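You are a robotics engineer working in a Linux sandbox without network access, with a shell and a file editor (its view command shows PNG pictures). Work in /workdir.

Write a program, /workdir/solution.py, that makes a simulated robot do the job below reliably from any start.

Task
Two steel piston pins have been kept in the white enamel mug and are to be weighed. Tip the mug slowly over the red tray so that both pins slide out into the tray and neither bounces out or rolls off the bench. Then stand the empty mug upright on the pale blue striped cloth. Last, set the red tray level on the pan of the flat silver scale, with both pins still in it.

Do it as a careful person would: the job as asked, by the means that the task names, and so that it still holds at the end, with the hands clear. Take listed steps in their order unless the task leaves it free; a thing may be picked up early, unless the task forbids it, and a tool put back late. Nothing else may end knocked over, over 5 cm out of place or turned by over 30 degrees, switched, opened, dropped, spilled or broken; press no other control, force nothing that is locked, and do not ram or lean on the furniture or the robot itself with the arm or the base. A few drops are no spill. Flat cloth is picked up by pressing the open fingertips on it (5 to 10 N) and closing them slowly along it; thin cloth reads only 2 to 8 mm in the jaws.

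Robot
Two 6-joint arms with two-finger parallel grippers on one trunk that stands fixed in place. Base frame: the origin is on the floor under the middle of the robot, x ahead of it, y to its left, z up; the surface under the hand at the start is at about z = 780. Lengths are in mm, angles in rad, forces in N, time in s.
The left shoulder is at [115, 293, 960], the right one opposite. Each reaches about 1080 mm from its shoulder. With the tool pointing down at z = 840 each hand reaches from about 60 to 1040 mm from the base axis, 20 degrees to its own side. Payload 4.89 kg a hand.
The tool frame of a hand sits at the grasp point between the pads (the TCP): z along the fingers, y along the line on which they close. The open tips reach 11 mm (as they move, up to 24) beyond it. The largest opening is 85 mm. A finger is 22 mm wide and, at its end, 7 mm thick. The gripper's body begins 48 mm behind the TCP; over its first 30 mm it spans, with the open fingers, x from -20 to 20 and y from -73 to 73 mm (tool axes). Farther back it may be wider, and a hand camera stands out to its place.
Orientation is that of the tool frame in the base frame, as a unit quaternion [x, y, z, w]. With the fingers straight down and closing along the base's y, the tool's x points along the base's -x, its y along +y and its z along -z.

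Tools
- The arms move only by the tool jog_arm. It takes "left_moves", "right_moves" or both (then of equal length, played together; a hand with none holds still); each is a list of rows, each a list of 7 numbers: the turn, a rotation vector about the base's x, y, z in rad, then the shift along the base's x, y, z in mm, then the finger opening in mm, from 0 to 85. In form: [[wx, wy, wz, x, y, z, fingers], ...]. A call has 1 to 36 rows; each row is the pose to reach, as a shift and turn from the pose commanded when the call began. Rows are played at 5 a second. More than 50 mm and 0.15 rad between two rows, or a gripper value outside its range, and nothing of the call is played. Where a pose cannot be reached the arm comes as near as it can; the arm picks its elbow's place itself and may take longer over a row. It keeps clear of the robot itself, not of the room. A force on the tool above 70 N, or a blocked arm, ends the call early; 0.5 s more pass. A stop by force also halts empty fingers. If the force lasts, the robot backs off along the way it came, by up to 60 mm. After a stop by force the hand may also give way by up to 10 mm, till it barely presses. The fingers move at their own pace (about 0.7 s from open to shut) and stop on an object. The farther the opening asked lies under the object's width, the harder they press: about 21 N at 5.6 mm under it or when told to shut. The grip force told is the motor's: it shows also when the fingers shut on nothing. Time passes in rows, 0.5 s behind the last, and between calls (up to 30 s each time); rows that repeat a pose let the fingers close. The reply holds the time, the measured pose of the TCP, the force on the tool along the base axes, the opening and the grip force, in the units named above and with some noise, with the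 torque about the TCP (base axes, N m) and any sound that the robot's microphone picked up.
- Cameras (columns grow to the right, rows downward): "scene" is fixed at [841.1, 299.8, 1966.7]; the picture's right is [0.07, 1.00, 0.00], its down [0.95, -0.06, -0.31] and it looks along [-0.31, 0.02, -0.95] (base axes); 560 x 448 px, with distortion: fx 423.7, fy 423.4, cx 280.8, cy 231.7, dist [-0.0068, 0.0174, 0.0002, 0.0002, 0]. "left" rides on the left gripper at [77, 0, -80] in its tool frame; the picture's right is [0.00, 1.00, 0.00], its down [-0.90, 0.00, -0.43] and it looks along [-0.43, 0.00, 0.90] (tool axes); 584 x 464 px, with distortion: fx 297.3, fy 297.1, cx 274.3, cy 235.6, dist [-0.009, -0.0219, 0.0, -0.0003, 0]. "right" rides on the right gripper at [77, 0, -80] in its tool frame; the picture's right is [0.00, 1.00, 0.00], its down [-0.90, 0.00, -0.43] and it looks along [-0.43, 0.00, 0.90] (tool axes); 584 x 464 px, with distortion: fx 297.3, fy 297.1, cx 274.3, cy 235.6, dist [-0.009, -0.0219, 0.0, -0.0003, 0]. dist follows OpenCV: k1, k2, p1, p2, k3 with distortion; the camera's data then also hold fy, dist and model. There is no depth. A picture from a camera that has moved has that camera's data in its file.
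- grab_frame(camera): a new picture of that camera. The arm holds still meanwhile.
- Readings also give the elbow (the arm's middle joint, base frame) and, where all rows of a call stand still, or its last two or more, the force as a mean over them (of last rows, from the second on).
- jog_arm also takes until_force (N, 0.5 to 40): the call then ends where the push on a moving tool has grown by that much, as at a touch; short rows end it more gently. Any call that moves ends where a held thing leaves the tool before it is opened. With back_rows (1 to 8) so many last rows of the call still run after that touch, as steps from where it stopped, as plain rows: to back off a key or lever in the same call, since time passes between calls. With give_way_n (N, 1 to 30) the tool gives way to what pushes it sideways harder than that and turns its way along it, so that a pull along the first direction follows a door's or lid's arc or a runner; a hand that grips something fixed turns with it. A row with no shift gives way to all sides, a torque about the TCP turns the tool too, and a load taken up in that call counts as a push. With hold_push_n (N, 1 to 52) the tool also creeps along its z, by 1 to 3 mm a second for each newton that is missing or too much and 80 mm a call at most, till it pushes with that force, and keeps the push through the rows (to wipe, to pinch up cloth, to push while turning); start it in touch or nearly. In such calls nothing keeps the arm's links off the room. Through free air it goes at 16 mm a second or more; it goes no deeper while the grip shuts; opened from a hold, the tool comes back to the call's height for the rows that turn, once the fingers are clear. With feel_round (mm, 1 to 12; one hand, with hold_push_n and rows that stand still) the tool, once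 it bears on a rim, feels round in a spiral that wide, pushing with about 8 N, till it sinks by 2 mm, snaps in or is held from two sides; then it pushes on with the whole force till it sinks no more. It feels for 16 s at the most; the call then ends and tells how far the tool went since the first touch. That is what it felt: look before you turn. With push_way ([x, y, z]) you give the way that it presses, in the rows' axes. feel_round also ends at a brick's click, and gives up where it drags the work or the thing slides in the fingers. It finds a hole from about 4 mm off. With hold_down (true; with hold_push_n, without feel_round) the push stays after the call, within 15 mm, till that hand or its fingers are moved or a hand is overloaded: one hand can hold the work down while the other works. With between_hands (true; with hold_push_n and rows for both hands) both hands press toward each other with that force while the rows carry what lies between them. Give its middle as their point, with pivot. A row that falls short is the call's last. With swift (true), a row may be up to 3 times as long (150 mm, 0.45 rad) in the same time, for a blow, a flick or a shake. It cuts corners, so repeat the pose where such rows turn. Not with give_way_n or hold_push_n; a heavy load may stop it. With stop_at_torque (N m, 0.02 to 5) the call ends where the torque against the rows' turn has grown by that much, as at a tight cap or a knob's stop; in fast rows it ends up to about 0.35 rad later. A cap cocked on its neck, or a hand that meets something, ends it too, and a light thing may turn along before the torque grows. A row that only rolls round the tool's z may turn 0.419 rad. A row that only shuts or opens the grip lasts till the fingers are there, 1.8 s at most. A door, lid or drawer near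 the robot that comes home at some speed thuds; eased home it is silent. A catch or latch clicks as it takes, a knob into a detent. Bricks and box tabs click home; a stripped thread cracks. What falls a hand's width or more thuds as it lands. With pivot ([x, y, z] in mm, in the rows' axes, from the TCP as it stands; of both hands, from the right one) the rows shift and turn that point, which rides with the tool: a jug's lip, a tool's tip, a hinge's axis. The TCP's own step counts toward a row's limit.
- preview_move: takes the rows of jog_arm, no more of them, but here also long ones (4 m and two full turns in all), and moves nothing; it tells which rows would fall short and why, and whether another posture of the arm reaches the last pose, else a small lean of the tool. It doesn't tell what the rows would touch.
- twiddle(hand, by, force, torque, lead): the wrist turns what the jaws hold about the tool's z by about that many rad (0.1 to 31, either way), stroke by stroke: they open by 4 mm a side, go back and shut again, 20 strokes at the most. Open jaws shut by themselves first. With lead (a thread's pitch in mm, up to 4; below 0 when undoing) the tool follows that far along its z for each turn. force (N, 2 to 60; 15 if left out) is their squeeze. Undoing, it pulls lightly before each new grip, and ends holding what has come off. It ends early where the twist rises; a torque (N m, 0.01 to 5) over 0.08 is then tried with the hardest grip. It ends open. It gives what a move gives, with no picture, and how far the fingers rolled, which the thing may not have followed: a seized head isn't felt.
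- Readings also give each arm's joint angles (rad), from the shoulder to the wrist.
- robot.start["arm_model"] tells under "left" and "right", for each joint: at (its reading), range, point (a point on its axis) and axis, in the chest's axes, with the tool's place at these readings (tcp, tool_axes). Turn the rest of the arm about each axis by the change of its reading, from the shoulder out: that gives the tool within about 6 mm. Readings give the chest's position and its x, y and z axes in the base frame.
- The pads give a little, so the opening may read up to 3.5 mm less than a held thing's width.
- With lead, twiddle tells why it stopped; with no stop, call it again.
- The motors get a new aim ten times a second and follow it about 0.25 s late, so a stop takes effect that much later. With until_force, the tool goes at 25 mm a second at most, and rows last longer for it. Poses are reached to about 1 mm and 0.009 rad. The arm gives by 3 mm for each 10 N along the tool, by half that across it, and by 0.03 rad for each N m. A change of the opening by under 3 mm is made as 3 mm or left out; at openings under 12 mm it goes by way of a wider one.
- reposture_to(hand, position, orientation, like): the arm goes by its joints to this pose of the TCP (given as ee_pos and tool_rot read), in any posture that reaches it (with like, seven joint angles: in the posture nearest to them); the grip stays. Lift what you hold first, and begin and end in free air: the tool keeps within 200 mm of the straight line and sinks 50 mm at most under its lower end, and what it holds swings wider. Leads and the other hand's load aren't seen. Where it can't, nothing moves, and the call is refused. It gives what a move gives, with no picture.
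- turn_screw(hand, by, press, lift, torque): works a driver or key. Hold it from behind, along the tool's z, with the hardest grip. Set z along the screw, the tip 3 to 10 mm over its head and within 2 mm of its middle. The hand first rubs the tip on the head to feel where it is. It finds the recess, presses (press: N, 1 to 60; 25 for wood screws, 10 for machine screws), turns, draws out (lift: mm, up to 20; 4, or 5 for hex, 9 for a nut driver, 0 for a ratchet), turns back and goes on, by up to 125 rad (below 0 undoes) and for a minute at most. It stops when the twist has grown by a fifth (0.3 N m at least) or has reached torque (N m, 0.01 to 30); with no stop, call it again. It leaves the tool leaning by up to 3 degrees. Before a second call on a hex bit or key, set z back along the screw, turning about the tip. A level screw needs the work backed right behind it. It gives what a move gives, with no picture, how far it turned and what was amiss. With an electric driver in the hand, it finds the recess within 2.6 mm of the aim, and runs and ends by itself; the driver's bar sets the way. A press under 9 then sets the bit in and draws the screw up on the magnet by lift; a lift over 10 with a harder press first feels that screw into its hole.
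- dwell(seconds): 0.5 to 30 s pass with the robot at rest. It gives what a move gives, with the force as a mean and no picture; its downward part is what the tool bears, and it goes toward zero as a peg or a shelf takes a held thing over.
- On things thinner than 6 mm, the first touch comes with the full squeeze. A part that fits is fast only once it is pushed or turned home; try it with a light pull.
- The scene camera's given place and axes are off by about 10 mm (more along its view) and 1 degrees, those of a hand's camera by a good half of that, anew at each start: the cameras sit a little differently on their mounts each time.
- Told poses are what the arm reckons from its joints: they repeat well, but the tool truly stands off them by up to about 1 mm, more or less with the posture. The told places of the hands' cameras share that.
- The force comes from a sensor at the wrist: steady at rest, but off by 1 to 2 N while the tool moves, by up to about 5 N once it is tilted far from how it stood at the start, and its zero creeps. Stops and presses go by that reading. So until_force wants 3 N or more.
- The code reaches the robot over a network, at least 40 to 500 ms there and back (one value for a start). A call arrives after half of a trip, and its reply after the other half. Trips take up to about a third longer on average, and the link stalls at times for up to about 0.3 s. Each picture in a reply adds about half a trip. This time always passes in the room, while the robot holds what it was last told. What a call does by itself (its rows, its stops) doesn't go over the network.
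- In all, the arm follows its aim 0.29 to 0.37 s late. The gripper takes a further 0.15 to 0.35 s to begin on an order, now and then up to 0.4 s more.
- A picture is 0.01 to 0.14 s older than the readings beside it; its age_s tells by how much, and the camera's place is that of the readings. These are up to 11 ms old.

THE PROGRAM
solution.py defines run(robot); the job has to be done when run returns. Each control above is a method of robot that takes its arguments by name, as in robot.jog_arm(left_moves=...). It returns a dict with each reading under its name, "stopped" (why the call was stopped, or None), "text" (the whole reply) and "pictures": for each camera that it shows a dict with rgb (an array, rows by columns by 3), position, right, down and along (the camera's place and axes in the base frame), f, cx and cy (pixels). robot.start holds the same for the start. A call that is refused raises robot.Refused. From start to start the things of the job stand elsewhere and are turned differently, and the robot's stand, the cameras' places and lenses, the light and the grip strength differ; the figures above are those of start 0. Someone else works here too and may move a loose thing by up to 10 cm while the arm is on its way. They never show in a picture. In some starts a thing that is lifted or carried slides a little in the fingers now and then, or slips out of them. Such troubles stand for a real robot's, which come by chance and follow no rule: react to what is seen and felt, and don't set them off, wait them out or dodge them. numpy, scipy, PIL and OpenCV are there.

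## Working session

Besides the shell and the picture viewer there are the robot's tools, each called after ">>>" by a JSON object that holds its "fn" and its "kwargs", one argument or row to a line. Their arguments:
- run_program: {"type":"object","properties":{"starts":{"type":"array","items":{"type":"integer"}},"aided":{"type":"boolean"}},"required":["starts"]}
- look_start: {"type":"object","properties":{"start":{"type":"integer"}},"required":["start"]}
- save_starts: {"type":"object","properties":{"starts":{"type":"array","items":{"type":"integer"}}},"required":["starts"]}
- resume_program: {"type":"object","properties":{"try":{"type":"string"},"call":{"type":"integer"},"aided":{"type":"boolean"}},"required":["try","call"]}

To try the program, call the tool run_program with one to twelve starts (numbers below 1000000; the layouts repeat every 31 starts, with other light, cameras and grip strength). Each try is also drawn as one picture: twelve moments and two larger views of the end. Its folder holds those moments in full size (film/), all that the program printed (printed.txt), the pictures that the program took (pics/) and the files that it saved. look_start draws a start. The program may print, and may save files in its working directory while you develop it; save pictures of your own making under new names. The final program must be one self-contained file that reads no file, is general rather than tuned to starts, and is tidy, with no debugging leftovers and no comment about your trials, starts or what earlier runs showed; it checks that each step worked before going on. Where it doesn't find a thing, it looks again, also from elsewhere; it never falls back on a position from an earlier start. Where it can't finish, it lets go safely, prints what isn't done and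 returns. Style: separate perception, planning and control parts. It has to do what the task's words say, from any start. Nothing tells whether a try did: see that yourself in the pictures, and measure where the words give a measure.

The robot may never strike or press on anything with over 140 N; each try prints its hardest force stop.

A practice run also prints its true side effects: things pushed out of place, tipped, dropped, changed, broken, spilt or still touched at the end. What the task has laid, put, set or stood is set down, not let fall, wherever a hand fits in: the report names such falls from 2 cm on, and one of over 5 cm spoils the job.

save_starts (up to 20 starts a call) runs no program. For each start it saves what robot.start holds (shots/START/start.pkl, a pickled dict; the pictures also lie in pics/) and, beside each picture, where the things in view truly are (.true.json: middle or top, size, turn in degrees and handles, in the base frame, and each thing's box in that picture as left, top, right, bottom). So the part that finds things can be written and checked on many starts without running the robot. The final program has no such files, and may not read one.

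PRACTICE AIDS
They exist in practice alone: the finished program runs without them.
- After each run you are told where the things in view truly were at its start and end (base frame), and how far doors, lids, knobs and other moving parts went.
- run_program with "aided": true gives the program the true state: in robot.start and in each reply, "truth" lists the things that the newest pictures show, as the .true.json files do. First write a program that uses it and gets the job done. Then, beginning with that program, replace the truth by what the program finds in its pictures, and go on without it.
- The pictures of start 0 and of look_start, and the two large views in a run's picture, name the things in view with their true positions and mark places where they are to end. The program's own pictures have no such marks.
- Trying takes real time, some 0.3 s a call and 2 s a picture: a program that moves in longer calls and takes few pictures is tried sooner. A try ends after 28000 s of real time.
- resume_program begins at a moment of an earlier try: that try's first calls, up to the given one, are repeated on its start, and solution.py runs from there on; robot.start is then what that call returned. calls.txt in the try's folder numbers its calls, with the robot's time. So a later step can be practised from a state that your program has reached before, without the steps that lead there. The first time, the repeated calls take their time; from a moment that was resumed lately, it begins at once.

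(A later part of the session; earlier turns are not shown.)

>>> {"fn": "run_program", "kwargs": {
  "starts": [2,18,31,32,33,34,35,36,37,38,39,40],
  "aided": true
}}

```text
start 2: the program ran to its end; ended at 218 s after 92 calls; force stops 0; side effects: none; picture: runs/017_start2/film.png
truly, at the start (base frame, mm): enamel mug middle [340.0, 325.0, 820.0], turned -90.0 degrees; red reject tray middle [379.0, 697.0, 802.0], turned 71.0 degrees; steel piston pin middle [324.0, 340.0, 817.0], turned -90.0 degrees; steel piston pin middle [356.0, 340.0, 817.0], turned -90.0 degrees; cotton rag middle [363.0, 98.0, 781.0], its own corners [[256.0, 195.0, 781.0], [264.0, -3.0, 781.0], [463.0, 5.0, 781.0], [455.0, 202.0, 781.0]], 100% lying open; bench scale pan top [818.0, 325.0, 798.0], turned -90.0 degrees; red stop knob middle [538.0, 459.0, 852.0], slid to 0.0 (shut 0.0, open 7.0); green start button middle [538.0, 525.0, 826.0], slid to -0.0 (shut 0.0, open 2.0); extractor switch middle [535.0, 392.0, 834.0], turned to 40.0 degrees (shut -40.0, open 40.0); white lot card middle [555.0, -60.0, 781.0], turned -87.0 degrees; ink pad middle [600.0, 110.0, 788.0], turned -90.0 degrees; grade dial middle [535.0, 328.0, 834.0], turned to -45.0 degrees (shut -45.0, open 45.0); blue reset button middle [538.0, 269.0, 826.0], slid to -0.0 (shut 0.0, open 2.0); rubber stamp middle [630.0, 209.0, 819.0], turned -90.0 degrees; dark piston middle [753.0, 20.0, 822.0], turned -15.0 degrees
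truly, at the end (base frame, mm): enamel mug middle [364.0, 82.0, 821.0], turned -90.0 degrees; red reject tray middle [819.0, 324.0, 820.0], turned 90.0 degrees; steel piston pin middle [824.0, 301.0, 815.0], turned 144.0 degrees; steel piston pin middle [857.0, 289.0, 815.0], turned 162.0 degrees; cotton rag middle [362.0, 98.0, 781.0], its own corners [[256.0, 195.0, 781.0], [264.0, -3.0, 781.0], [462.0, 5.0, 781.0], [454.0, 202.0, 781.0]], 100% lying open; bench scale pan top [818.0, 325.0, 798.0], turned -90.0 degrees; bench scale middle [800.0, 325.0, 789.0], turned -90.0 degrees; bench scale tare button middle [714.0, 270.0, 799.0], slid to -0.0 (shut 0.0, open 2.0); computer mouse middle [685.0, 500.0, 802.0], turned -78.0 degrees; small cleaning brush middle [640.0, 300.0, 797.0], turned -90.0 degrees; orange bottle lid middle [956.0, 624.0, 915.0], turned 90.0 degrees; blue mouse mat middle [725.0, 543.0, 781.0], turned -78.0 degrees; silver piston middle [783.0, 610.0, 821.0], turned -30.0 degrees; dark piston middle [856.0, 122.0, 822.0], turned 135.0 degrees; dark piston middle [753.0, 122.0, 822.0], turned -90.0 degrees; rubber stamp middle [630.0, 209.0, 819.0], turned -90.0 degrees
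truly, parts that move: red stop knob slides from 0 (shut) to 7 (open) mm: 0 at the start, 0 to 0 on the way, 0 at the end; green start button slides from 0 (shut) to 2 (open) mm: -0 at the start, -0 to -0 on the way, -0 at the end; extractor switch turns from -40 (shut) to 40 (open) degrees: 40 at the start, 40 to 40 on the way, 40 at the end; grade dial turns from -45 (shut) to 45 (open) degrees: -45 at the start, -45 to -45 on the way, -45 at the end; blue reset button slides from 0 (shut) to 2 (open) mm: -0 at the start, -0 to -0 on the way, -0 at the end; bench scale tare button slides from 0 (shut) to 2 (open) mm: -0 at the start, -0 to -0 on the way, -0 at the end
217 Done.

start 18: the program ran to its end; ended at 297 s after 145 calls; force stops 0; side effects: none; picture: runs/017_start18/film.png
truly, at the start (base frame, mm): enamel mug middle [340.0, 325.0, 820.0], turned -90.0 degrees; red reject tray middle [358.0, 782.0, 802.0], turned -127.0 degrees; steel piston pin middle [324.0, 340.0, 817.0], turned -90.0 degrees; steel piston pin middle [356.0, 340.0, 817.0], turned -90.0 degrees; cotton rag middle [363.0, 98.0, 781.0], its own corners [[256.0, 195.0, 781.0], [264.0, -3.0, 781.0], [463.0, 5.0, 781.0], [455.0, 202.0, 781.0]], 100% lying open; bench scale pan top [818.0, 325.0, 798.0], turned -90.0 degrees; red stop knob middle [538.0, 459.0, 852.0], slid to 0.0 (shut 0.0, open 7.0); ink pad middle [600.0, 110.0, 788.0], turned -90.0 degrees; white lot card middle [555.0, -60.0, 781.0], turned -87.0 degrees; extractor switch middle [535.0, 393.0, 834.0], turned to 40.0 degrees (shut -40.0, open 40.0); blue reset button middle [538.0, 269.0, 826.0], slid to -0.0 (shut 0.0, open 2.0); green start button middle [538.0, 525.0, 826.0], slid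 to -0.0 (shut 0.0, open 2.0); rubber stamp middle [630.0, 209.0, 819.0], turned -90.0 degrees; grade dial middle [535.0, 328.0, 834.0], turned to -45.0 degrees (shut -45.0, open 45.0); dark piston middle [753.0, 20.0, 822.0], turned -15.0 degrees; dark piston middle [753.0, 122.0, 822.0], turned -90.0 degrees
truly, at the end (base frame, mm): enamel mug middle [364.0, 82.0, 821.0], turned -91.0 degrees; red reject tray middle [816.0, 326.0, 820.0], turned -90.0 degrees; steel piston pin middle [825.0, 320.0, 815.0], turned 26.0 degrees; steel piston pin middle [864.0, 302.0, 815.0], turned -180.0 degrees; cotton rag middle [363.0, 98.0, 781.0], its own corners [[256.0, 194.0, 781.0], [265.0, -3.0, 781.0], [463.0, 5.0, 781.0], [455.0, 202.0, 781.0]], 100% lying open; bench scale pan top [818.0, 325.0, 798.0], turned -90.0 degrees; bench scale middle [800.0, 325.0, 789.0], turned -90.0 degrees; bench scale tare button middle [714.0, 270.0, 799.0], slid to -0.0 (shut 0.0, open 2.0); computer mouse middle [685.0, 500.0, 802.0], turned -78.0 degrees; small cleaning brush middle [640.0, 300.0, 797.0], turned -90.0 degrees; blue mouse mat middle [725.0, 544.0, 781.0], turned -77.0 degrees; orange bottle lid middle [956.0, 624.0, 915.0], turned 90.0 degrees; silver piston middle [783.0, 610.0, 821.0], turned -30.0 degrees; dark piston middle [856.0, 122.0, 822.0], turned 135.0 degrees; dark piston middle [753.0, 122.0, 822.0], turned -90.0 degrees; rubber stamp middle [630.0, 209.0, 819.0], turned -90.0 degrees
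truly, parts that move: red stop knob slides from 0 (shut) to 7 (open) mm: 0 at the start, 0 to 0 on the way, 0 at the end; extractor switch turns from -40 (shut) to 40 (open) degrees: 40 at the start, 40 to 40 on the way, 40 at the end; blue reset button slides from 0 (shut) to 2 (open) mm: -0 at the start, -0 to -0 on the way, -0 at the end; green start button slides from 0 (shut) to 2 (open) mm: -0 at the start, -0 to -0 on the way, -0 at the end; grade dial turns from -45 (shut) to 45 (open) degrees: -45 at the start, -45 to -45 on the way, -45 at the end; bench scale tare button slides from 0 (shut) to 2 (open) mm: -0 at the start, -0 to -0 on the way, -0 at the end; gauge needle turns from 0 (shut) to 342 (open) degrees: -0 at the start, -0 to -0 on the way, -0 at the end
100 Setback: stopped in row 6 (left hand): the held thing left the tool; the commanded pose is now the measured one.
137 Setback: stopped in row 6 (left hand): the held thing left the tool; the commanded pose is now the measured one.
296 Done.

start 31: the program ran to its end; ended at 205 s after 81 calls; force stops 0; side effects: none; picture: runs/017_start31/film.png
truly, at the start (base frame, mm): enamel mug middle [390.0, 325.0, 820.0], turned -90.0 degrees; red reject tray middle [432.0, 769.0, 802.0], turned -3.0 degrees; steel piston pin middle [374.0, 340.0, 817.0], turned -90.0 degrees; steel piston pin middle [406.0, 340.0, 817.0], turned -90.0 degrees; cotton rag middle [413.0, 98.0, 781.0], its own corners [[306.0, 195.0, 781.0], [314.0, -3.0, 781.0], [513.0, 5.0, 781.0], [505.0, 202.0, 781.0]], 100% lying open; bench scale pan top [868.0, 325.0, 798.0], turned -90.0 degrees; red stop knob middle [588.0, 459.0, 852.0], slid to 0.0 (shut 0.0, open 7.0); white lot card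 middle [605.0, -60.0, 781.0], turned -87.0 degrees; ink pad middle [650.0, 110.0, 788.0], turned -90.0 degrees; green start button middle [588.0, 525.0, 826.0], slid to -0.0 (shut 0.0, open 2.0); blue reset button middle [588.0, 269.0, 826.0], slid to -0.0 (shut 0.0, open 2.0); extractor switch middle [585.0, 393.0, 834.0], turned to 40.0 degrees (shut -40.0, open 40.0); rubber stamp middle [680.0, 209.0, 819.0], turned -90.0 degrees; grade dial middle [585.0, 328.0, 834.0], turned to -45.0 degrees (shut -45.0, open 45.0); dark piston middle [803.0, 20.0, 822.0], turned -15.0 degrees; dark piston middle [803.0, 122.0, 822.0], turned -90.0 degrees
truly, at the end (base frame, mm): enamel mug middle [413.0, 80.0, 821.0], turned -90.0 degrees; red reject tray middle [868.0, 324.0, 820.0], turned -90.0 degrees; steel piston pin middle [875.0, 295.0, 815.0], turned 180.0 degrees; steel piston pin middle [916.0, 302.0, 815.0], turned 180.0 degrees; cotton rag middle [413.0, 96.0, 781.0], its own corners [[306.0, 192.0, 781.0], [315.0, -5.0, 781.0], [513.0, 3.0, 781.0], [505.0, 200.0, 781.0]], 100% lying open; bench scale pan top [868.0, 325.0, 798.0], turned -90.0 degrees; bench scale middle [850.0, 325.0, 789.0], turned -90.0 degrees; bench scale tare button middle [764.0, 270.0, 799.0], slid to -0.0 (shut 0.0, open 2.0); computer mouse middle [735.0, 500.0, 802.0], turned -78.0 degrees; small cleaning brush middle [690.0, 300.0, 797.0], turned -90.0 degrees; blue mouse mat middle [775.0, 544.0, 781.0], turned -77.0 degrees; orange bottle lid middle [1006.0, 624.0, 915.0], turned 90.0 degrees; silver piston middle [833.0, 610.0, 821.0], turned -30.0 degrees; dark piston middle [906.0, 122.0, 822.0], turned 135.0 degrees; dark piston middle [803.0, 122.0, 822.0], turned -90.0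 degrees; rubber stamp middle [680.0, 209.0, 819.0], turned -90.0 degrees
truly, parts that move: red stop knob slides from 0 (shut) to 7 (open) mm: 0 at the start, 0 to 0 on the way, 0 at the end; green start button slides from 0 (shut) to 2 (open) mm: -0 at the start, -0 to -0 on the way, -0 at the end; blue reset button slides from 0 (shut) to 2 (open) mm: -0 at the start, -0 to -0 on the way, -0 at the end; extractor switch turns from -40 (shut) to 40 (open) degrees: 40 at the start, 40 to 40 on the way, 40 at the end; grade dial turns from -45 (shut) to 45 (open) degrees: -45 at the start, -45 to -45 on the way, -45 at the end; bench scale tare button slides from 0 (shut) to 2 (open) mm: -0 at the start, -0 to -0 on the way, -0 at the end
205 Done.

start 32: the program ran to its end; ended at 191 s after 93 calls; force stops 0; side effects: none; picture: runs/017_start32/film.png
truly, at the start (base frame, mm): enamel mug middle [390.0, 375.0, 820.0], turned -90.0 degrees; red reject tray middle [460.0, 682.0, 802.0], turned -98.0 degrees; steel piston pin middle [374.0, 390.0, 817.0], turned -90.0 degrees; steel piston pin middle [406.0, 390.0, 817.0], turned -90.0 degrees; cotton rag middle [413.0, 148.0, 781.0], its own corners [[306.0, 245.0, 781.0], [314.0, 47.0, 781.0], [513.0, 55.0, 781.0], [505.0, 252.0, 781.0]], 100% lying open; bench scale pan top [868.0, 375.0, 798.0], turned -90.0 degrees; red stop knob middle [588.0, 509.0, 852.0], slid to 0.0 (shut 0.0, open 7.0); extractor switch middle [585.0, 442.0, 834.0], turned to 40.0 degrees (shut -40.0, open 40.0); grade dial middle [585.0, 378.0, 834.0], turned to -45.0 degrees (shut -45.0, open 45.0); green start button middle [588.0, 575.0, 826.0], slid to -0.0 (shut 0.0, open 2.0); blue reset button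 middle [588.0, 319.0, 826.0], slid to -0.0 (shut 0.0, open 2.0)
truly, at the end (base frame, mm): enamel mug middle [414.0, 132.0, 821.0], turned -98.0 degrees; red reject tray middle [869.0, 375.0, 820.0], turned -90.0 degrees; steel piston pin middle [876.0, 335.0, 815.0], turned -179.0 degrees; steel piston pin middle [917.0, 345.0, 815.0], turned -179.0 degrees; cotton rag middle [413.0, 148.0, 781.0], its own corners [[306.0, 245.0, 781.0], [314.0, 47.0, 781.0], [513.0, 55.0, 781.0], [505.0, 252.0, 781.0]], 100% lying open; bench scale pan top [868.0, 375.0, 798.0], turned -90.0 degrees; bench scale middle [850.0, 375.0, 789.0], turned -90.0 degrees; bench scale tare button middle [764.0, 320.0, 799.0], slid to -0.0 (shut 0.0, open 2.0); computer mouse middle [735.0, 550.0, 802.0], turned -78.0 degrees; small cleaning brush middle [690.0, 350.0, 797.0], turned -90.0 degrees; blue mouse mat middle [775.0, 593.0, 781.0], turned -78.0 degrees; orange bottle lid middle [1006.0, 674.0, 915.0], turned 90.0 degrees; silver piston middle [833.0, 660.0, 821.0], turned -30.0 degrees; dark piston middle [906.0, 172.0, 822.0], turned 135.0 degrees; dark piston middle [803.0, 172.0, 822.0], turned -90.0 degrees; red stop knob middle [588.0, 509.0, 852.0], slid to 0.0 (shut 0.0, open 7.0)
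truly, parts that move: red stop knob slides from 0 (shut) to 7 (open) mm: 0 at the start, 0 to 0 on the way, 0 at the end; extractor switch turns from -40 (shut) to 40 (open) degrees: 40 at the start, 40 to 40 on the way, 40 at the end; grade dial turns from -45 (shut) to 45 (open) degrees: -45 at the start, -45 to -45 on the way, -45 at the end; green start button slides from 0 (shut) to 2 (open) mm: -0 at the start, -0 to -0 on the way, -0 at the end; blue reset button slides from 0 (shut) to 2 (open) mm: -0 at the start, -0 to -0 on the way, -0 at the end; bench scale tare button slides from 0 (shut) to 2 (open) mm: -0 at the start, -0 to -0 on the way, -0 at the end
133 Setback: stopped in row 6 (left hand): the held thing left the tool; the commanded pose is now the measured one.
191 Done.

start 33: the program ran to its end; ended at 206 s after 92 calls; force stops 0; side effects: none; picture: runs/017_start33/film.png
truly, at the start (base frame, mm): enamel mug middle [340.0, 325.0, 820.0], turned -90.0 degrees; red reject tray middle [379.0, 697.0, 802.0], turned 71.0 degrees; steel piston pin middle [324.0, 340.0, 817.0], turned -90.0 degrees; steel piston pin middle [356.0, 340.0, 817.0], turned -90.0 degrees; cotton rag middle [363.0, 98.0, 781.0], its own corners [[256.0, 195.0, 781.0], [264.0, -3.0, 781.0], [463.0, 5.0, 781.0], [455.0, 202.0, 781.0]], 100% lying open; bench scale pan top [818.0, 325.0, 798.0], turned -90.0 degrees; red stop knob middle [538.0, 459.0, 852.0], slid to 0.0 (shut 0.0, open 7.0); extractor switch middle [535.0, 392.0, 834.0], turned to 40.0 degrees (shut -40.0, open 40.0); grade dial middle [535.0, 328.0, 834.0], turned to -45.0 degrees (shut -45.0, open 45.0); ink pad middle [600.0, 110.0, 788.0], turned -90.0 degrees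; green start button middle [538.0, 525.0, 826.0], slid to -0.0 (shut 0.0, open 2.0); white lot card middle [555.0, -60.0, 781.0], turned -87.0 degrees; blue reset button middle [538.0, 269.0, 826.0], slid to -0.0 (shut 0.0, open 2.0); rubber stamp middle [630.0, 209.0, 819.0], turned -90.0 degrees; dark piston middle [753.0, 20.0, 822.0], turned -15.0 degrees; dark piston middle [753.0, 122.0, 822.0], turned -90.0 degrees
truly, at the end (base frame, mm): enamel mug middle [366.0, 82.0, 821.0], turned -90.0 degrees; red reject tray middle [818.0, 324.0, 820.0], turned 90.0 degrees; steel piston pin middle [827.0, 302.0, 815.0], turned 158.0 degrees; steel piston pin middle [855.0, 293.0, 815.0], turned 158.0 degrees; cotton rag middle [363.0, 98.0, 781.0], its own corners [[257.0, 194.0, 781.0], [265.0, -3.0, 781.0], [463.0, 4.0, 781.0], [455.0, 201.0, 781.0]], 100% lying open; bench scale pan top [818.0, 325.0, 798.0], turned -90.0 degrees; bench scale middle [800.0, 325.0, 789.0], turned -90.0 degrees; bench scale tare button middle [714.0, 270.0, 799.0], slid to -0.0 (shut 0.0, open 2.0); computer mouse middle [685.0, 500.0, 802.0], turned -78.0 degrees; small cleaning brush middle [640.0, 300.0, 797.0], turned -90.0 degrees; blue mouse mat middle [725.0, 543.0, 781.0], turned -78.0 degrees; orange bottle lid middle [956.0, 624.0, 915.0], turned 90.0 degrees; silver piston middle [783.0, 610.0, 821.0], turned -30.0 degrees; dark piston middle [856.0, 122.0, 822.0], turned 135.0 degrees; dark piston middle [753.0, 122.0, 822.0], turned -90.0 degrees; rubber stamp middle [630.0, 209.0, 819.0], turned -90.0 degrees
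truly, parts that move: red stop knob slides from 0 (shut) to 7 (open) mm: 0 at the start, 0 to 0 on the way, 0 at the end; extractor switch turns from -40 (shut) to 40 (open) degrees: 40 at the start, 40 to 40 on the way, 40 at the end; grade dial turns from -45 (shut) to 45 (open) degrees: -45 at the start, -45 to -45 on the way, -45 at the end; green start button slides from 0 (shut) to 2 (open) mm: -0 at the start, -0 to -0 on the way, -0 at the end; blue reset button slides from 0 (shut) to 2 (open) mm: -0 at the start, -0 to -0 on the way, -0 at the end; bench scale tare button slides from 0 (shut) to 2 (open) mm: -0 at the start, -0 to -0 on the way, -0 at the end; gauge needle turns from 0 (shut) to 342 (open) degrees: -0 at the start, -0 to -0 on the way, -0 at the end
205 Done.

start 34: the program ran to its end; ended at 178 s after 80 calls; force stops 0; side effects: none; picture: runs/017_start34/film.png
truly, at the start (base frame, mm): enamel mug middle [340.0, 325.0, 820.0], turned -90.0 degrees; red reject tray middle [302.0, 811.0, 802.0], turned -172.0 degrees; steel piston pin middle [324.0, 340.0, 817.0], turned -90.0 degrees; steel piston pin middle [356.0, 340.0, 817.0], turned -90.0 degrees; cotton rag middle [363.0, 98.0, 781.0], its own corners [[256.0, 195.0, 781.0], [264.0, -3.0, 781.0], [463.0, 5.0, 781.0], [455.0, 202.0, 781.0]], 100% lying open; bench scale pan top [818.0, 325.0, 798.0], turned -90.0 degrees; red stop knob middle [538.0, 459.0, 852.0], slid to 0.0 (shut 0.0, open 7.0); green start button middle [538.0, 525.0, 826.0], slid to -0.0 (shut 0.0, open 2.0); extractor switch middle [535.0, 392.0, 834.0], turned to 40.0 degrees (shut -40.0, open 40.0); computer mouse middle [685.0, 500.0, 802.0], turned -78.0 degrees; dark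 piston middle [657.0, 763.0, 822.0], turned 28.0 degrees; grade dial middle [535.0, 328.0, 834.0], turned to -45.0 degrees (shut -45.0, open 45.0); silver piston middle [783.0, 610.0, 821.0], turned -30.0 degrees; blue mouse mat middle [725.0, 543.0, 781.0], turned -78.0 degrees; blue reset button middle [538.0, 269.0, 826.0], slid to -0.0 (shut 0.0, open 2.0); ink pad middle [600.0, 110.0, 788.0], turned -90.0 degrees
truly, at the end (base frame, mm): enamel mug middle [363.0, 80.0, 821.0], turned -91.0 degrees; red reject tray middle [818.0, 326.0, 820.0], turned -90.0 degrees; steel piston pin middle [840.0, 290.0, 815.0], turned 0.0 degrees; steel piston pin middle [866.0, 298.0, 815.0], turned -180.0 degrees; cotton rag middle [363.0, 98.0, 781.0], its own corners [[256.0, 194.0, 781.0], [264.0, -3.0, 781.0], [463.0, 4.0, 781.0], [455.0, 202.0, 781.0]], 100% lying open; bench scale pan top [818.0, 325.0, 798.0], turned -90.0 degrees; bench scale middle [800.0, 325.0, 789.0], turned -90.0 degrees; bench scale tare button middle [714.0, 270.0, 799.0], slid to -0.0 (shut 0.0, open 2.0); computer mouse middle [685.0, 500.0, 802.0], turned -78.0 degrees; small cleaning brush middle [640.0, 300.0, 797.0], turned -90.0 degrees; blue mouse mat middle [725.0, 543.0, 781.0], turned -78.0 degrees; orange bottle lid middle [956.0, 624.0, 915.0], turned 90.0 degrees; silver piston middle [783.0, 610.0, 821.0], turned -30.0 degrees; dark piston middle [856.0, 122.0, 822.0], turned 135.0 degrees; dark piston middle [753.0, 122.0, 822.0], turned -90.0 degrees; red stop knob middle [538.0, 459.0, 852.0], slid to 0.0 (shut 0.0, open 7.0)
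truly, parts that move: red stop knob slides from 0 (shut) to 7 (open) mm: 0 at the start, 0 to 0 on the way, 0 at the end; green start button slides from 0 (shut) to 2 (open) mm: -0 at the start, -0 to -0 on the way, -0 at the end; extractor switch turns from -40 (shut) to 40 (open) degrees: 40 at the start, 40 to 40 on the way, 40 at the end; grade dial turns from -45 (shut) to 45 (open) degrees: -45 at the start, -45 to -45 on the way, -45 at the end; blue reset button slides from 0 (shut) to 2 (open) mm: -0 at the start, -0 to -0 on the way, -0 at the end; bench scale tare button slides from 0 (shut) to 2 (open) mm: -0 at the start, -0 to -0 on the way, -0 at the end; gauge needle turns from 0 (shut) to 342 (open) degrees: -0 at the start, -0 to -0 on the way, -0 at the end
178 Done.

start 35: the program ran to its end; ended at 184 s after 89 calls; force stops 0; side effects: none; picture: runs/017_start35/film.png
truly, at the start (base frame, mm): enamel mug middle [390.0, 375.0, 820.0], turned -90.0 degrees; red reject tray middle [456.0, 712.0, 802.0], turned -100.0 degrees; steel piston pin middle [374.0, 390.0, 817.0], turned -90.0 degrees; steel piston pin middle [406.0, 390.0, 817.0], turned -90.0 degrees; cotton rag middle [413.0, 148.0, 781.0], its own corners [[306.0, 245.0, 781.0], [314.0, 47.0, 781.0], [513.0, 55.0, 781.0], [505.0, 252.0, 781.0]], 100% lying open; bench scale pan top [868.0, 375.0, 798.0], turned -90.0 degrees; red stop knob middle [588.0, 509.0, 852.0], slid to 0.0 (shut 0.0, open 7.0); extractor switch middle [585.0, 442.0, 834.0], turned to 40.0 degrees (shut -40.0, open 40.0); green start button middle [588.0, 575.0, 826.0], slid to -0.0 (shut 0.0, open 2.0); grade dial middle [585.0, 378.0, 834.0], turned to -45.0 degrees (shut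 -45.0, open 45.0); white lot card middle [605.0, -10.0, 781.0], turned -87.0 degrees; blue reset button middle [588.0, 319.0, 826.0], slid to -0.0 (shut 0.0, open 2.0); ink pad middle [650.0, 160.0, 788.0], turned -90.0 degrees
truly, at the end (base frame, mm): enamel mug middle [410.0, 134.0, 821.0], turned -99.0 degrees; red reject tray middle [867.0, 376.0, 820.0], turned -90.0 degrees; steel piston pin middle [889.0, 362.0, 815.0], turned 0.0 degrees; steel piston pin middle [915.0, 358.0, 815.0], turned -180.0 degrees; cotton rag middle [413.0, 148.0, 781.0], its own corners [[306.0, 245.0, 781.0], [314.0, 47.0, 781.0], [513.0, 55.0, 781.0], [505.0, 252.0, 781.0]], 100% lying open; bench scale pan top [868.0, 375.0, 798.0], turned -90.0 degrees; bench scale middle [850.0, 375.0, 789.0], turned -90.0 degrees; bench scale tare button middle [764.0, 320.0, 799.0], slid to -0.0 (shut 0.0, open 2.0); computer mouse middle [735.0, 550.0, 802.0], turned -78.0 degrees; small cleaning brush middle [690.0, 350.0, 797.0], turned -90.0 degrees; blue mouse mat middle [775.0, 593.0, 781.0], turned -78.0 degrees; orange bottle lid middle [1006.0, 674.0, 915.0], turned 90.0 degrees; silver piston middle [833.0, 660.0, 821.0], turned -30.0 degrees; dark piston middle [906.0, 172.0, 822.0], turned 135.0 degrees; dark piston middle [803.0, 172.0, 822.0], turned -90.0 degrees; rubber stamp middle [680.0, 259.0, 819.0], turned -90.0 degrees
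truly, parts that move: red stop knob slides from 0 (shut) to 7 (open) mm: 0 at the start, 0 to 0 on the way, 0 at the end; extractor switch turns from -40 (shut) to 40 (open) degrees: 40 at the start, 40 to 40 on the way, 40 at the end; green start button slides from 0 (shut) to 2 (open) mm: -0 at the start, -0 to -0 on the way, -0 at the end; grade dial turns from -45 (shut) to 45 (open) degrees: -45 at the start, -45 to -45 on the way, -45 at the end; blue reset button slides from 0 (shut) to 2 (open) mm: -0 at the start, -0 to -0 on the way, -0 at the end; bench scale tare button slides from 0 (shut) to 2 (open) mm: -0 at the start, -0 to -0 on the way, -0 at the end
184 Done.

start 36: the program ran to its end; ended at 173 s after 79 calls; force stops 0; side effects: none; picture: runs/017_start36/film.png
truly, at the start (base frame, mm): enamel mug middle [340.0, 375.0, 820.0], turned -90.0 degrees; red reject tray middle [374.0, 653.0, 802.0], turned 37.0 degrees; steel piston pin middle [324.0, 390.0, 817.0], turned -90.0 degrees; steel piston pin middle [356.0, 390.0, 817.0], turned -90.0 degrees; cotton rag middle [363.0, 148.0, 781.0], its own corners [[256.0, 245.0, 781.0], [264.0, 47.0, 781.0], [463.0, 55.0, 781.0], [455.0, 252.0, 781.0]], 100% lying open; bench scale pan top [818.0, 375.0, 798.0], turned -90.0 degrees; red stop knob middle [538.0, 509.0, 852.0], slid to 0.0 (shut 0.0, open 7.0); extractor switch middle [535.0, 442.0, 834.0], turned to 40.0 degrees (shut -40.0, open 40.0); green start button middle [538.0, 575.0, 826.0], slid to -0.0 (shut 0.0, open 2.0); grade dial middle [535.0, 378.0, 834.0], turned to -45.0 degrees (shut -45.0, open 45.0)
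truly, at the end (base frame, mm): enamel mug middle [363.0, 122.0, 821.0], turned -88.0 degrees; red reject tray middle [819.0, 375.0, 820.0], turned 90.0 degrees; steel piston pin middle [867.0, 421.0, 815.0], turned -180.0 degrees; steel piston pin middle [829.0, 422.0, 815.0], turned -180.0 degrees; cotton rag middle [364.0, 144.0, 781.0], its own corners [[258.0, 242.0, 781.0], [264.0, 44.0, 781.0], [462.0, 49.0, 781.0], [457.0, 247.0, 781.0]], 100% lying open; bench scale pan top [818.0, 375.0, 798.0], turned -90.0 degrees; bench scale middle [800.0, 375.0, 789.0], turned -90.0 degrees; bench scale tare button middle [714.0, 320.0, 799.0], slid to -0.0 (shut 0.0, open 2.0); computer mouse middle [685.0, 550.0, 802.0], turned -78.0 degrees; small cleaning brush middle [640.0, 350.0, 797.0], turned -90.0 degrees; blue mouse mat middle [725.0, 593.0, 781.0], turned -78.0 degrees; orange bottle lid middle [956.0, 674.0, 915.0], turned 90.0 degrees; silver piston middle [783.0, 660.0, 821.0], turned -30.0 degrees; dark piston middle [856.0, 172.0, 822.0], turned 135.0 degrees; dark piston middle [753.0, 172.0, 822.0], turned -90.0 degrees; rubber stamp middle [630.0, 259.0, 819.0], turned -90.0 degrees
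truly, parts that move: red stop knob slides from 0 (shut) to 7 (open) mm: 0 at the start, 0 to 0 on the way, 0 at the end; extractor switch turns from -40 (shut) to 40 (open) degrees: 40 at the start, 40 to 40 on the way, 40 at the end; green start button slides from 0 (shut) to 2 (open) mm: -0 at the start, -0 to -0 on the way, -0 at the end; grade dial turns from -45 (shut) to 45 (open) degrees: -45 at the start, -45 to -45 on the way, -45 at the end; blue reset button slides from 0 (shut) to 2 (open) mm: -0 at the start, -0 to -0 on the way, -0 at the end; bench scale tare button slides from 0 (shut) to 2 (open) mm: -0 at the start, -0 to -0 on the way, -0 at the end
173 Done.

start 37: the program ran to its end; ended at 243 s after 110 calls; force stops 0; side effects: none; picture: runs/017_start37/film.png
truly, at the start (base frame, mm): enamel mug middle [340.0, 225.0, 820.0], turned -90.0 degrees; red reject tray middle [308.0, 557.0, 802.0], turned -73.0 degrees; steel piston pin middle [324.0, 240.0, 817.0], turned -90.0 degrees; steel piston pin middle [356.0, 240.0, 817.0], turned -90.0 degrees; cotton rag middle [363.0, -2.0, 781.0], its own corners [[256.0, 95.0, 781.0], [264.0, -103.0, 781.0], [463.0, -95.0, 781.0], [455.0, 102.0, 781.0]], 100% lying open; bench scale pan top [818.0, 225.0, 798.0], turned -90.0 degrees; blue reset button middle [538.0, 169.0, 826.0], slid to -0.0 (shut 0.0, open 2.0); green start button middle [538.0, 425.0, 826.0], slid to -0.0 (shut 0.0, open 2.0); grade dial middle [535.0, 228.0, 834.0], turned to -45.0 degrees (shut -45.0, open 45.0); dark piston middle [657.0, 663.0, 822.0], turned 28.0 degrees; red stop knob middle [538.0, 359.0, 852.0], slid to 0.0 (shut 0.0, open 7.0); rubber stamp middle [630.0, 109.0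, 819.0], turned -90.0 degrees; ink pad middle [600.0, 10.0, 788.0], turned -90.0 degrees; extractor switch middle [535.0, 292.0, 834.0], turned to 40.0 degrees (shut -40.0, open 40.0); small cleaning brush middle [640.0, 200.0, 797.0], turned -90.0 degrees; dark piston middle [684.0, 784.0, 822.0], turned -75.0 degrees
truly, at the end (base frame, mm): enamel mug middle [364.0, -20.0, 821.0], turned -90.0 degrees; red reject tray middle [818.0, 225.0, 820.0], turned -90.0 degrees; steel piston pin middle [797.0, 250.0, 815.0], turned -3.0 degrees; steel piston pin middle [772.0, 263.0, 815.0], turned -3.0 degrees; cotton rag middle [363.0, -3.0, 781.0], its own corners [[256.0, 94.0, 781.0], [264.0, -103.0, 781.0], [463.0, -96.0, 781.0], [455.0, 101.0, 781.0]], 100% lying open; bench scale pan top [818.0, 225.0, 798.0], turned -90.0 degrees; bench scale middle [800.0, 225.0, 789.0], turned -90.0 degrees; dark piston middle [856.0, 22.0, 822.0], turned 135.0 degrees; bench scale tare button middle [714.0, 170.0, 799.0], slid to -0.0 (shut 0.0, open 2.0); dark piston middle [753.0, 22.0, 822.0], turned -90.0 degrees; small cleaning brush middle [640.0, 200.0, 797.0], turned -90.0 degrees; rubber stamp middle [630.0, 109.0, 819.0], turned -90.0 degrees; dark piston middle [856.0, -80.0, 822.0], turned -150.0 degrees; dark piston middle [753.0, -80.0, 822.0], turned -15.0 degrees; green feed tray middle [805.0, -80.0, 800.0], turned -89.0 degrees; blue reset button middle [538.0, 169.0, 826.0], slid to -0.0 (shut 0.0, open 2.0)
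truly, parts that move: blue reset button slides from 0 (shut) to 2 (open) mm: -0 at the start, -0 to -0 on the way, -0 at the end; green start button slides from 0 (shut) to 2 (open) mm: -0 at the start, -0 to -0 on the way, -0 at the end; grade dial turns from -45 (shut) to 45 (open) degrees: -45 at the start, -45 to -45 on the way, -45 at the end; red stop knob slides from 0 (shut) to 7 (open) mm: 0 at the start, 0 to 0 on the way, 0 at the end; extractor switch turns from -40 (shut) to 40 (open) degrees: 40 at the start, 40 to 40 on the way, 40 at the end; gauge needle turns from 0 (shut) to 342 (open) degrees: -0 at the start, -0 to -0 on the way, -0 at the end; bench scale tare button slides from 0 (shut) to 2 (open) mm: -0 at the start, -0 to -0 on the way, -0 at the end
183 Setback: stopped in row 4 (left hand): the held thing left the tool; the commanded pose is now the measured one.
243 Done.

start 38: the program ran to its end; ended at 238 s after 93 calls; force stops 0; side effects: none; picture: runs/017_start38/film.png
truly, at the start (base frame, mm): enamel mug middle [340.0, 275.0, 820.0], turned -90.0 degrees; red reject tray middle [394.0, 608.0, 802.0], turned -115.0 degrees; steel piston pin middle [324.0, 290.0, 817.0], turned -90.0 degrees; steel piston pin middle [356.0, 290.0, 817.0], turned -90.0 degrees; cotton rag middle [363.0, 48.0, 781.0], its own corners [[256.0, 145.0, 781.0], [264.0, -53.0, 781.0], [463.0, -45.0, 781.0], [455.0, 152.0, 781.0]], 100% lying open; bench scale pan top [818.0, 275.0, 798.0], turned -90.0 degrees; red stop knob middle [538.0, 409.0, 852.0], slid to 0.0 (shut 0.0, open 7.0); green start button middle [538.0, 475.0, 826.0], slid to -0.0 (shut 0.0, open 2.0); extractor switch middle [535.0, 342.0, 834.0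], turned to 40.0 degrees (shut -40.0, open 40.0); grade dial middle [535.0, 278.0, 834.0], turned to -45.0 degrees (shut -45.0, open 45.0); blue reset button middle [538.0, 219.0, 826.0], slid to -0.0 (shut 0.0, open 2.0)
truly, at the end (base frame, mm): enamel mug middle [360.0, 30.0, 821.0], turned -104.0 degrees; red reject tray middle [819.0, 275.0, 820.0], turned -90.0 degrees; steel piston pin middle [823.0, 276.0, 815.0], turned 34.0 degrees; steel piston pin middle [865.0, 265.0, 815.0], turned -177.0 degrees; cotton rag middle [363.0, 48.0, 781.0], its own corners [[256.0, 144.0, 781.0], [264.0, -53.0, 781.0], [463.0, -45.0, 781.0], [455.0, 152.0, 781.0]], 100% lying open; bench scale pan top [818.0, 275.0, 798.0], turned -90.0 degrees; bench scale middle [800.0, 275.0, 789.0], turned -90.0 degrees; bench scale tare button middle [714.0, 220.0, 799.0], slid to -0.0 (shut 0.0, open 2.0); computer mouse middle [685.0, 450.0, 802.0], turned -78.0 degrees; small cleaning brush middle [640.0, 250.0, 797.0], turned -90.0 degrees; orange bottle lid middle [956.0, 574.0, 915.0], turned 90.0 degrees; blue mouse mat middle [725.0, 493.0, 781.0], turned -78.0 degrees; silver piston middle [783.0, 560.0, 821.0], turned -30.0 degrees; dark piston middle [856.0, 72.0, 822.0], turned 135.0 degrees; dark piston middle [753.0, 72.0, 822.0], turned -90.0 degrees; rubber stamp middle [630.0, 159.0, 819.0], turned -90.0 degrees
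truly, parts that move: red stop knob slides from 0 (shut) to 7 (open) mm: 0 at the start, 0 to 0 on the way, 0 at the end; green start button slides from 0 (shut) to 2 (open) mm: -0 at the start, -0 to -0 on the way, -0 at the end; extractor switch turns from -40 (shut) to 40 (open) degrees: 40 at the start, 40 to 40 on the way, 40 at the end; grade dial turns from -45 (shut) to 45 (open) degrees: -45 at the start, -45 to -45 on the way, -45 at the end; blue reset button slides from 0 (shut) to 2 (open) mm: -0 at the start, -0 to -0 on the way, -0 at the end; bench scale tare button slides from 0 (shut) to 2 (open) mm: -0 at the start, -0 to -0 on the way, -0 at the end; gauge needle turns from 0 (shut) to 342 (open) degrees: -0 at the start, -0 to -0 on the way, -0 at the end
237 Done.

start 39: the program ran to its end; ended at 256 s after 97 calls; force stops 0; side effects: none; picture: runs/017_start39/film.png
truly, at the start (base frame, mm): enamel mug middle [390.0, 375.0, 820.0], turned -90.0 degrees; red reject tray middle [384.0, 594.0, 802.0], turned 52.0 degrees; steel piston pin middle [374.0, 390.0, 817.0], turned -90.0 degrees; steel piston pin middle [406.0, 390.0, 817.0], turned -90.0 degrees; cotton rag middle [413.0, 148.0, 781.0], its own corners [[306.0, 245.0, 781.0], [314.0, 47.0, 781.0], [513.0, 55.0, 781.0], [505.0, 252.0, 781.0]], 100% lying open; bench scale pan top [868.0, 375.0, 798.0], turned -90.0 degrees; red stop knob middle [588.0, 509.0, 852.0], slid to 0.0 (shut 0.0, open 7.0); extractor switch middle [585.0, 442.0, 834.0], turned to 40.0 degrees (shut -40.0, open 40.0); white lot card middle [605.0, -10.0, 781.0], turned -87.0 degrees; grade dial middle [585.0, 378.0, 834.0], turned to -45.0 degrees (shut -45.0, open 45.0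); ink pad middle [650.0, 160.0, 788.0], turned -90.0 degrees; blue reset button middle [588.0, 319.0, 826.0], slid to -0.0 (shut 0.0, open 2.0); green start button middle [588.0, 575.0, 826.0], slid to -0.0 (shut 0.0, open 2.0)
truly, at the end (base frame, mm): enamel mug middle [413.0, 141.0, 821.0], turned -91.0 degrees; red reject tray middle [867.0, 376.0, 820.0], turned 89.0 degrees; steel piston pin middle [915.0, 394.0, 815.0], turned 179.0 degrees; steel piston pin middle [886.0, 383.0, 815.0], turned -5.0 degrees; cotton rag middle [413.0, 140.0, 781.0], its own corners [[306.0, 236.0, 781.0], [315.0, 39.0, 781.0], [514.0, 47.0, 781.0], [504.0, 244.0, 781.0]], 100% lying open; bench scale pan top [868.0, 375.0, 798.0], turned -90.0 degrees; bench scale middle [850.0, 375.0, 789.0], turned -90.0 degrees; bench scale tare button middle [764.0, 320.0, 799.0], slid to -0.0 (shut 0.0, open 2.0); computer mouse middle [735.0, 550.0, 802.0], turned -78.0 degrees; small cleaning brush middle [690.0, 350.0, 797.0], turned -90.0 degrees; blue mouse mat middle [775.0, 593.0, 781.0], turned -78.0 degrees; orange bottle lid middle [1006.0, 674.0, 915.0], turned 90.0 degrees; silver piston middle [833.0, 660.0, 821.0], turned -30.0 degrees; dark piston middle [906.0, 172.0, 822.0], turned 135.0 degrees; dark piston middle [803.0, 172.0, 822.0], turned -90.0 degrees; rubber stamp middle [680.0, 259.0, 819.0], turned -90.0 degrees
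truly, parts that move: red stop knob slides from 0 (shut) to 7 (open) mm: 0 at the start, 0 to 0 on the way, 0 at the end; extractor switch turns from -40 (shut) to 40 (open) degrees: 40 at the start, 40 to 40 on the way, 40 at the end; grade dial turns from -45 (shut) to 45 (open) degrees: -45 at the start, -45 to -45 on the way, -45 at the end; blue reset button slides from 0 (shut) to 2 (open) mm: -0 at the start, -0 to -0 on the way, -0 at the end; green start button slides from 0 (shut) to 2 (open) mm: -0 at the start, -0 to -0 on the way, -0 at the end; bench scale tare button slides from 0 (shut) to 2 (open) mm: -0 at the start, -0 to -0 on the way, -0 at the end
255 Done.

start 40: the program ran to its end; ended at 186 s after 90 calls; force stops 0; side effects: none; picture: runs/017_start40/film.png
truly, at the start (base frame, mm): enamel mug middle [390.0, 325.0, 820.0], turned -90.0 degrees; red reject tray middle [444.0, 632.0, 802.0], turned -136.0 degrees; steel piston pin middle [374.0, 340.0, 817.0], turned -90.0 degrees; steel piston pin middle [406.0, 340.0, 817.0], turned -90.0 degrees; cotton rag middle [413.0, 98.0, 781.0], its own corners [[306.0, 195.0, 781.0], [314.0, -3.0, 781.0], [513.0, 5.0, 781.0], [505.0, 202.0, 781.0]], 100% lying open; bench scale pan top [868.0, 325.0, 798.0], turned -90.0 degrees; red stop knob middle [588.0, 459.0, 852.0], slid to 0.0 (shut 0.0, open 7.0); green start button middle [588.0, 525.0, 826.0], slid to -0.0 (shut 0.0, open 2.0); extractor switch middle [585.0, 393.0, 834.0], turned to 40.0 degrees (shut -40.0, open 40.0); ink pad middle [650.0, 110.0, 788.0], turned -90.0 degrees; blue reset button middle [588.0, 269.0, 826.0], slid to -0.0 (shut 0.0, open 2.0); white lot card middle [605.0, -60.0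, 781.0], turned -87.0 degrees; grade dial middle [585.0, 328.0, 834.0], turned to -45.0 degrees (shut -45.0, open 45.0); dark piston middle [707.0, 763.0, 822.0], turned 28.0 degrees; computer mouse middle [735.0, 500.0, 802.0], turned -78.0 degrees; rubber stamp middle [680.0, 209.0, 819.0], turned -90.0 degrees
truly, at the end (base frame, mm): enamel mug middle [413.0, 80.0, 821.0], turned -90.0 degrees; red reject tray middle [867.0, 326.0, 820.0], turned -90.0 degrees; steel piston pin middle [889.0, 327.0, 815.0], turned 160.0 degrees; steel piston pin middle [905.0, 292.0, 815.0], turned 162.0 degrees; cotton rag middle [413.0, 98.0, 781.0], its own corners [[306.0, 195.0, 781.0], [314.0, -3.0, 781.0], [513.0, 5.0, 781.0], [505.0, 202.0, 781.0]], 100% lying open; bench scale pan top [868.0, 325.0, 798.0], turned -90.0 degrees; bench scale middle [850.0, 325.0, 789.0], turned -90.0 degrees; bench scale tare button middle [764.0, 270.0, 799.0], slid to -0.0 (shut 0.0, open 2.0); computer mouse middle [735.0, 500.0, 802.0], turned -78.0 degrees; small cleaning brush middle [690.0, 300.0, 797.0], turned -90.0 degrees; blue mouse mat middle [775.0, 544.0, 781.0], turned -77.0 degrees; orange bottle lid middle [1006.0, 624.0, 915.0], turned 90.0 degrees; silver piston middle [833.0, 610.0, 821.0], turned -30.0 degrees; dark piston middle [906.0, 122.0, 822.0], turned 135.0 degrees; dark piston middle [803.0, 122.0, 822.0], turned -90.0 degrees; red stop knob middle [588.0, 459.0, 852.0], slid to 0.0 (shut 0.0, open 7.0)
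truly, parts that move: red stop knob slides from 0 (shut) to 7 (open) mm: 0 at the start, 0 to 0 on the way, 0 at the end; green start button slides from 0 (shut) to 2 (open) mm: -0 at the start, -0 to -0 on the way, -0 at the end; extractor switch turns from -40 (shut) to 40 (open) degrees: 40 at the start, 40 to 40 on the way, 40 at the end; blue reset button slides from 0 (shut) to 2 (open) mm: -0 at the start, -0 to -0 on the way, -0 at the end; grade dial turns from -45 (shut) to 45 (open) degrees: -45 at the start, -45 to -45 on the way, -45 at the end; bench scale tare button slides from 0 (shut) to 2 (open) mm: -0 at the start, -0 to -0 on the way, -0 at the end
186 Done.
```

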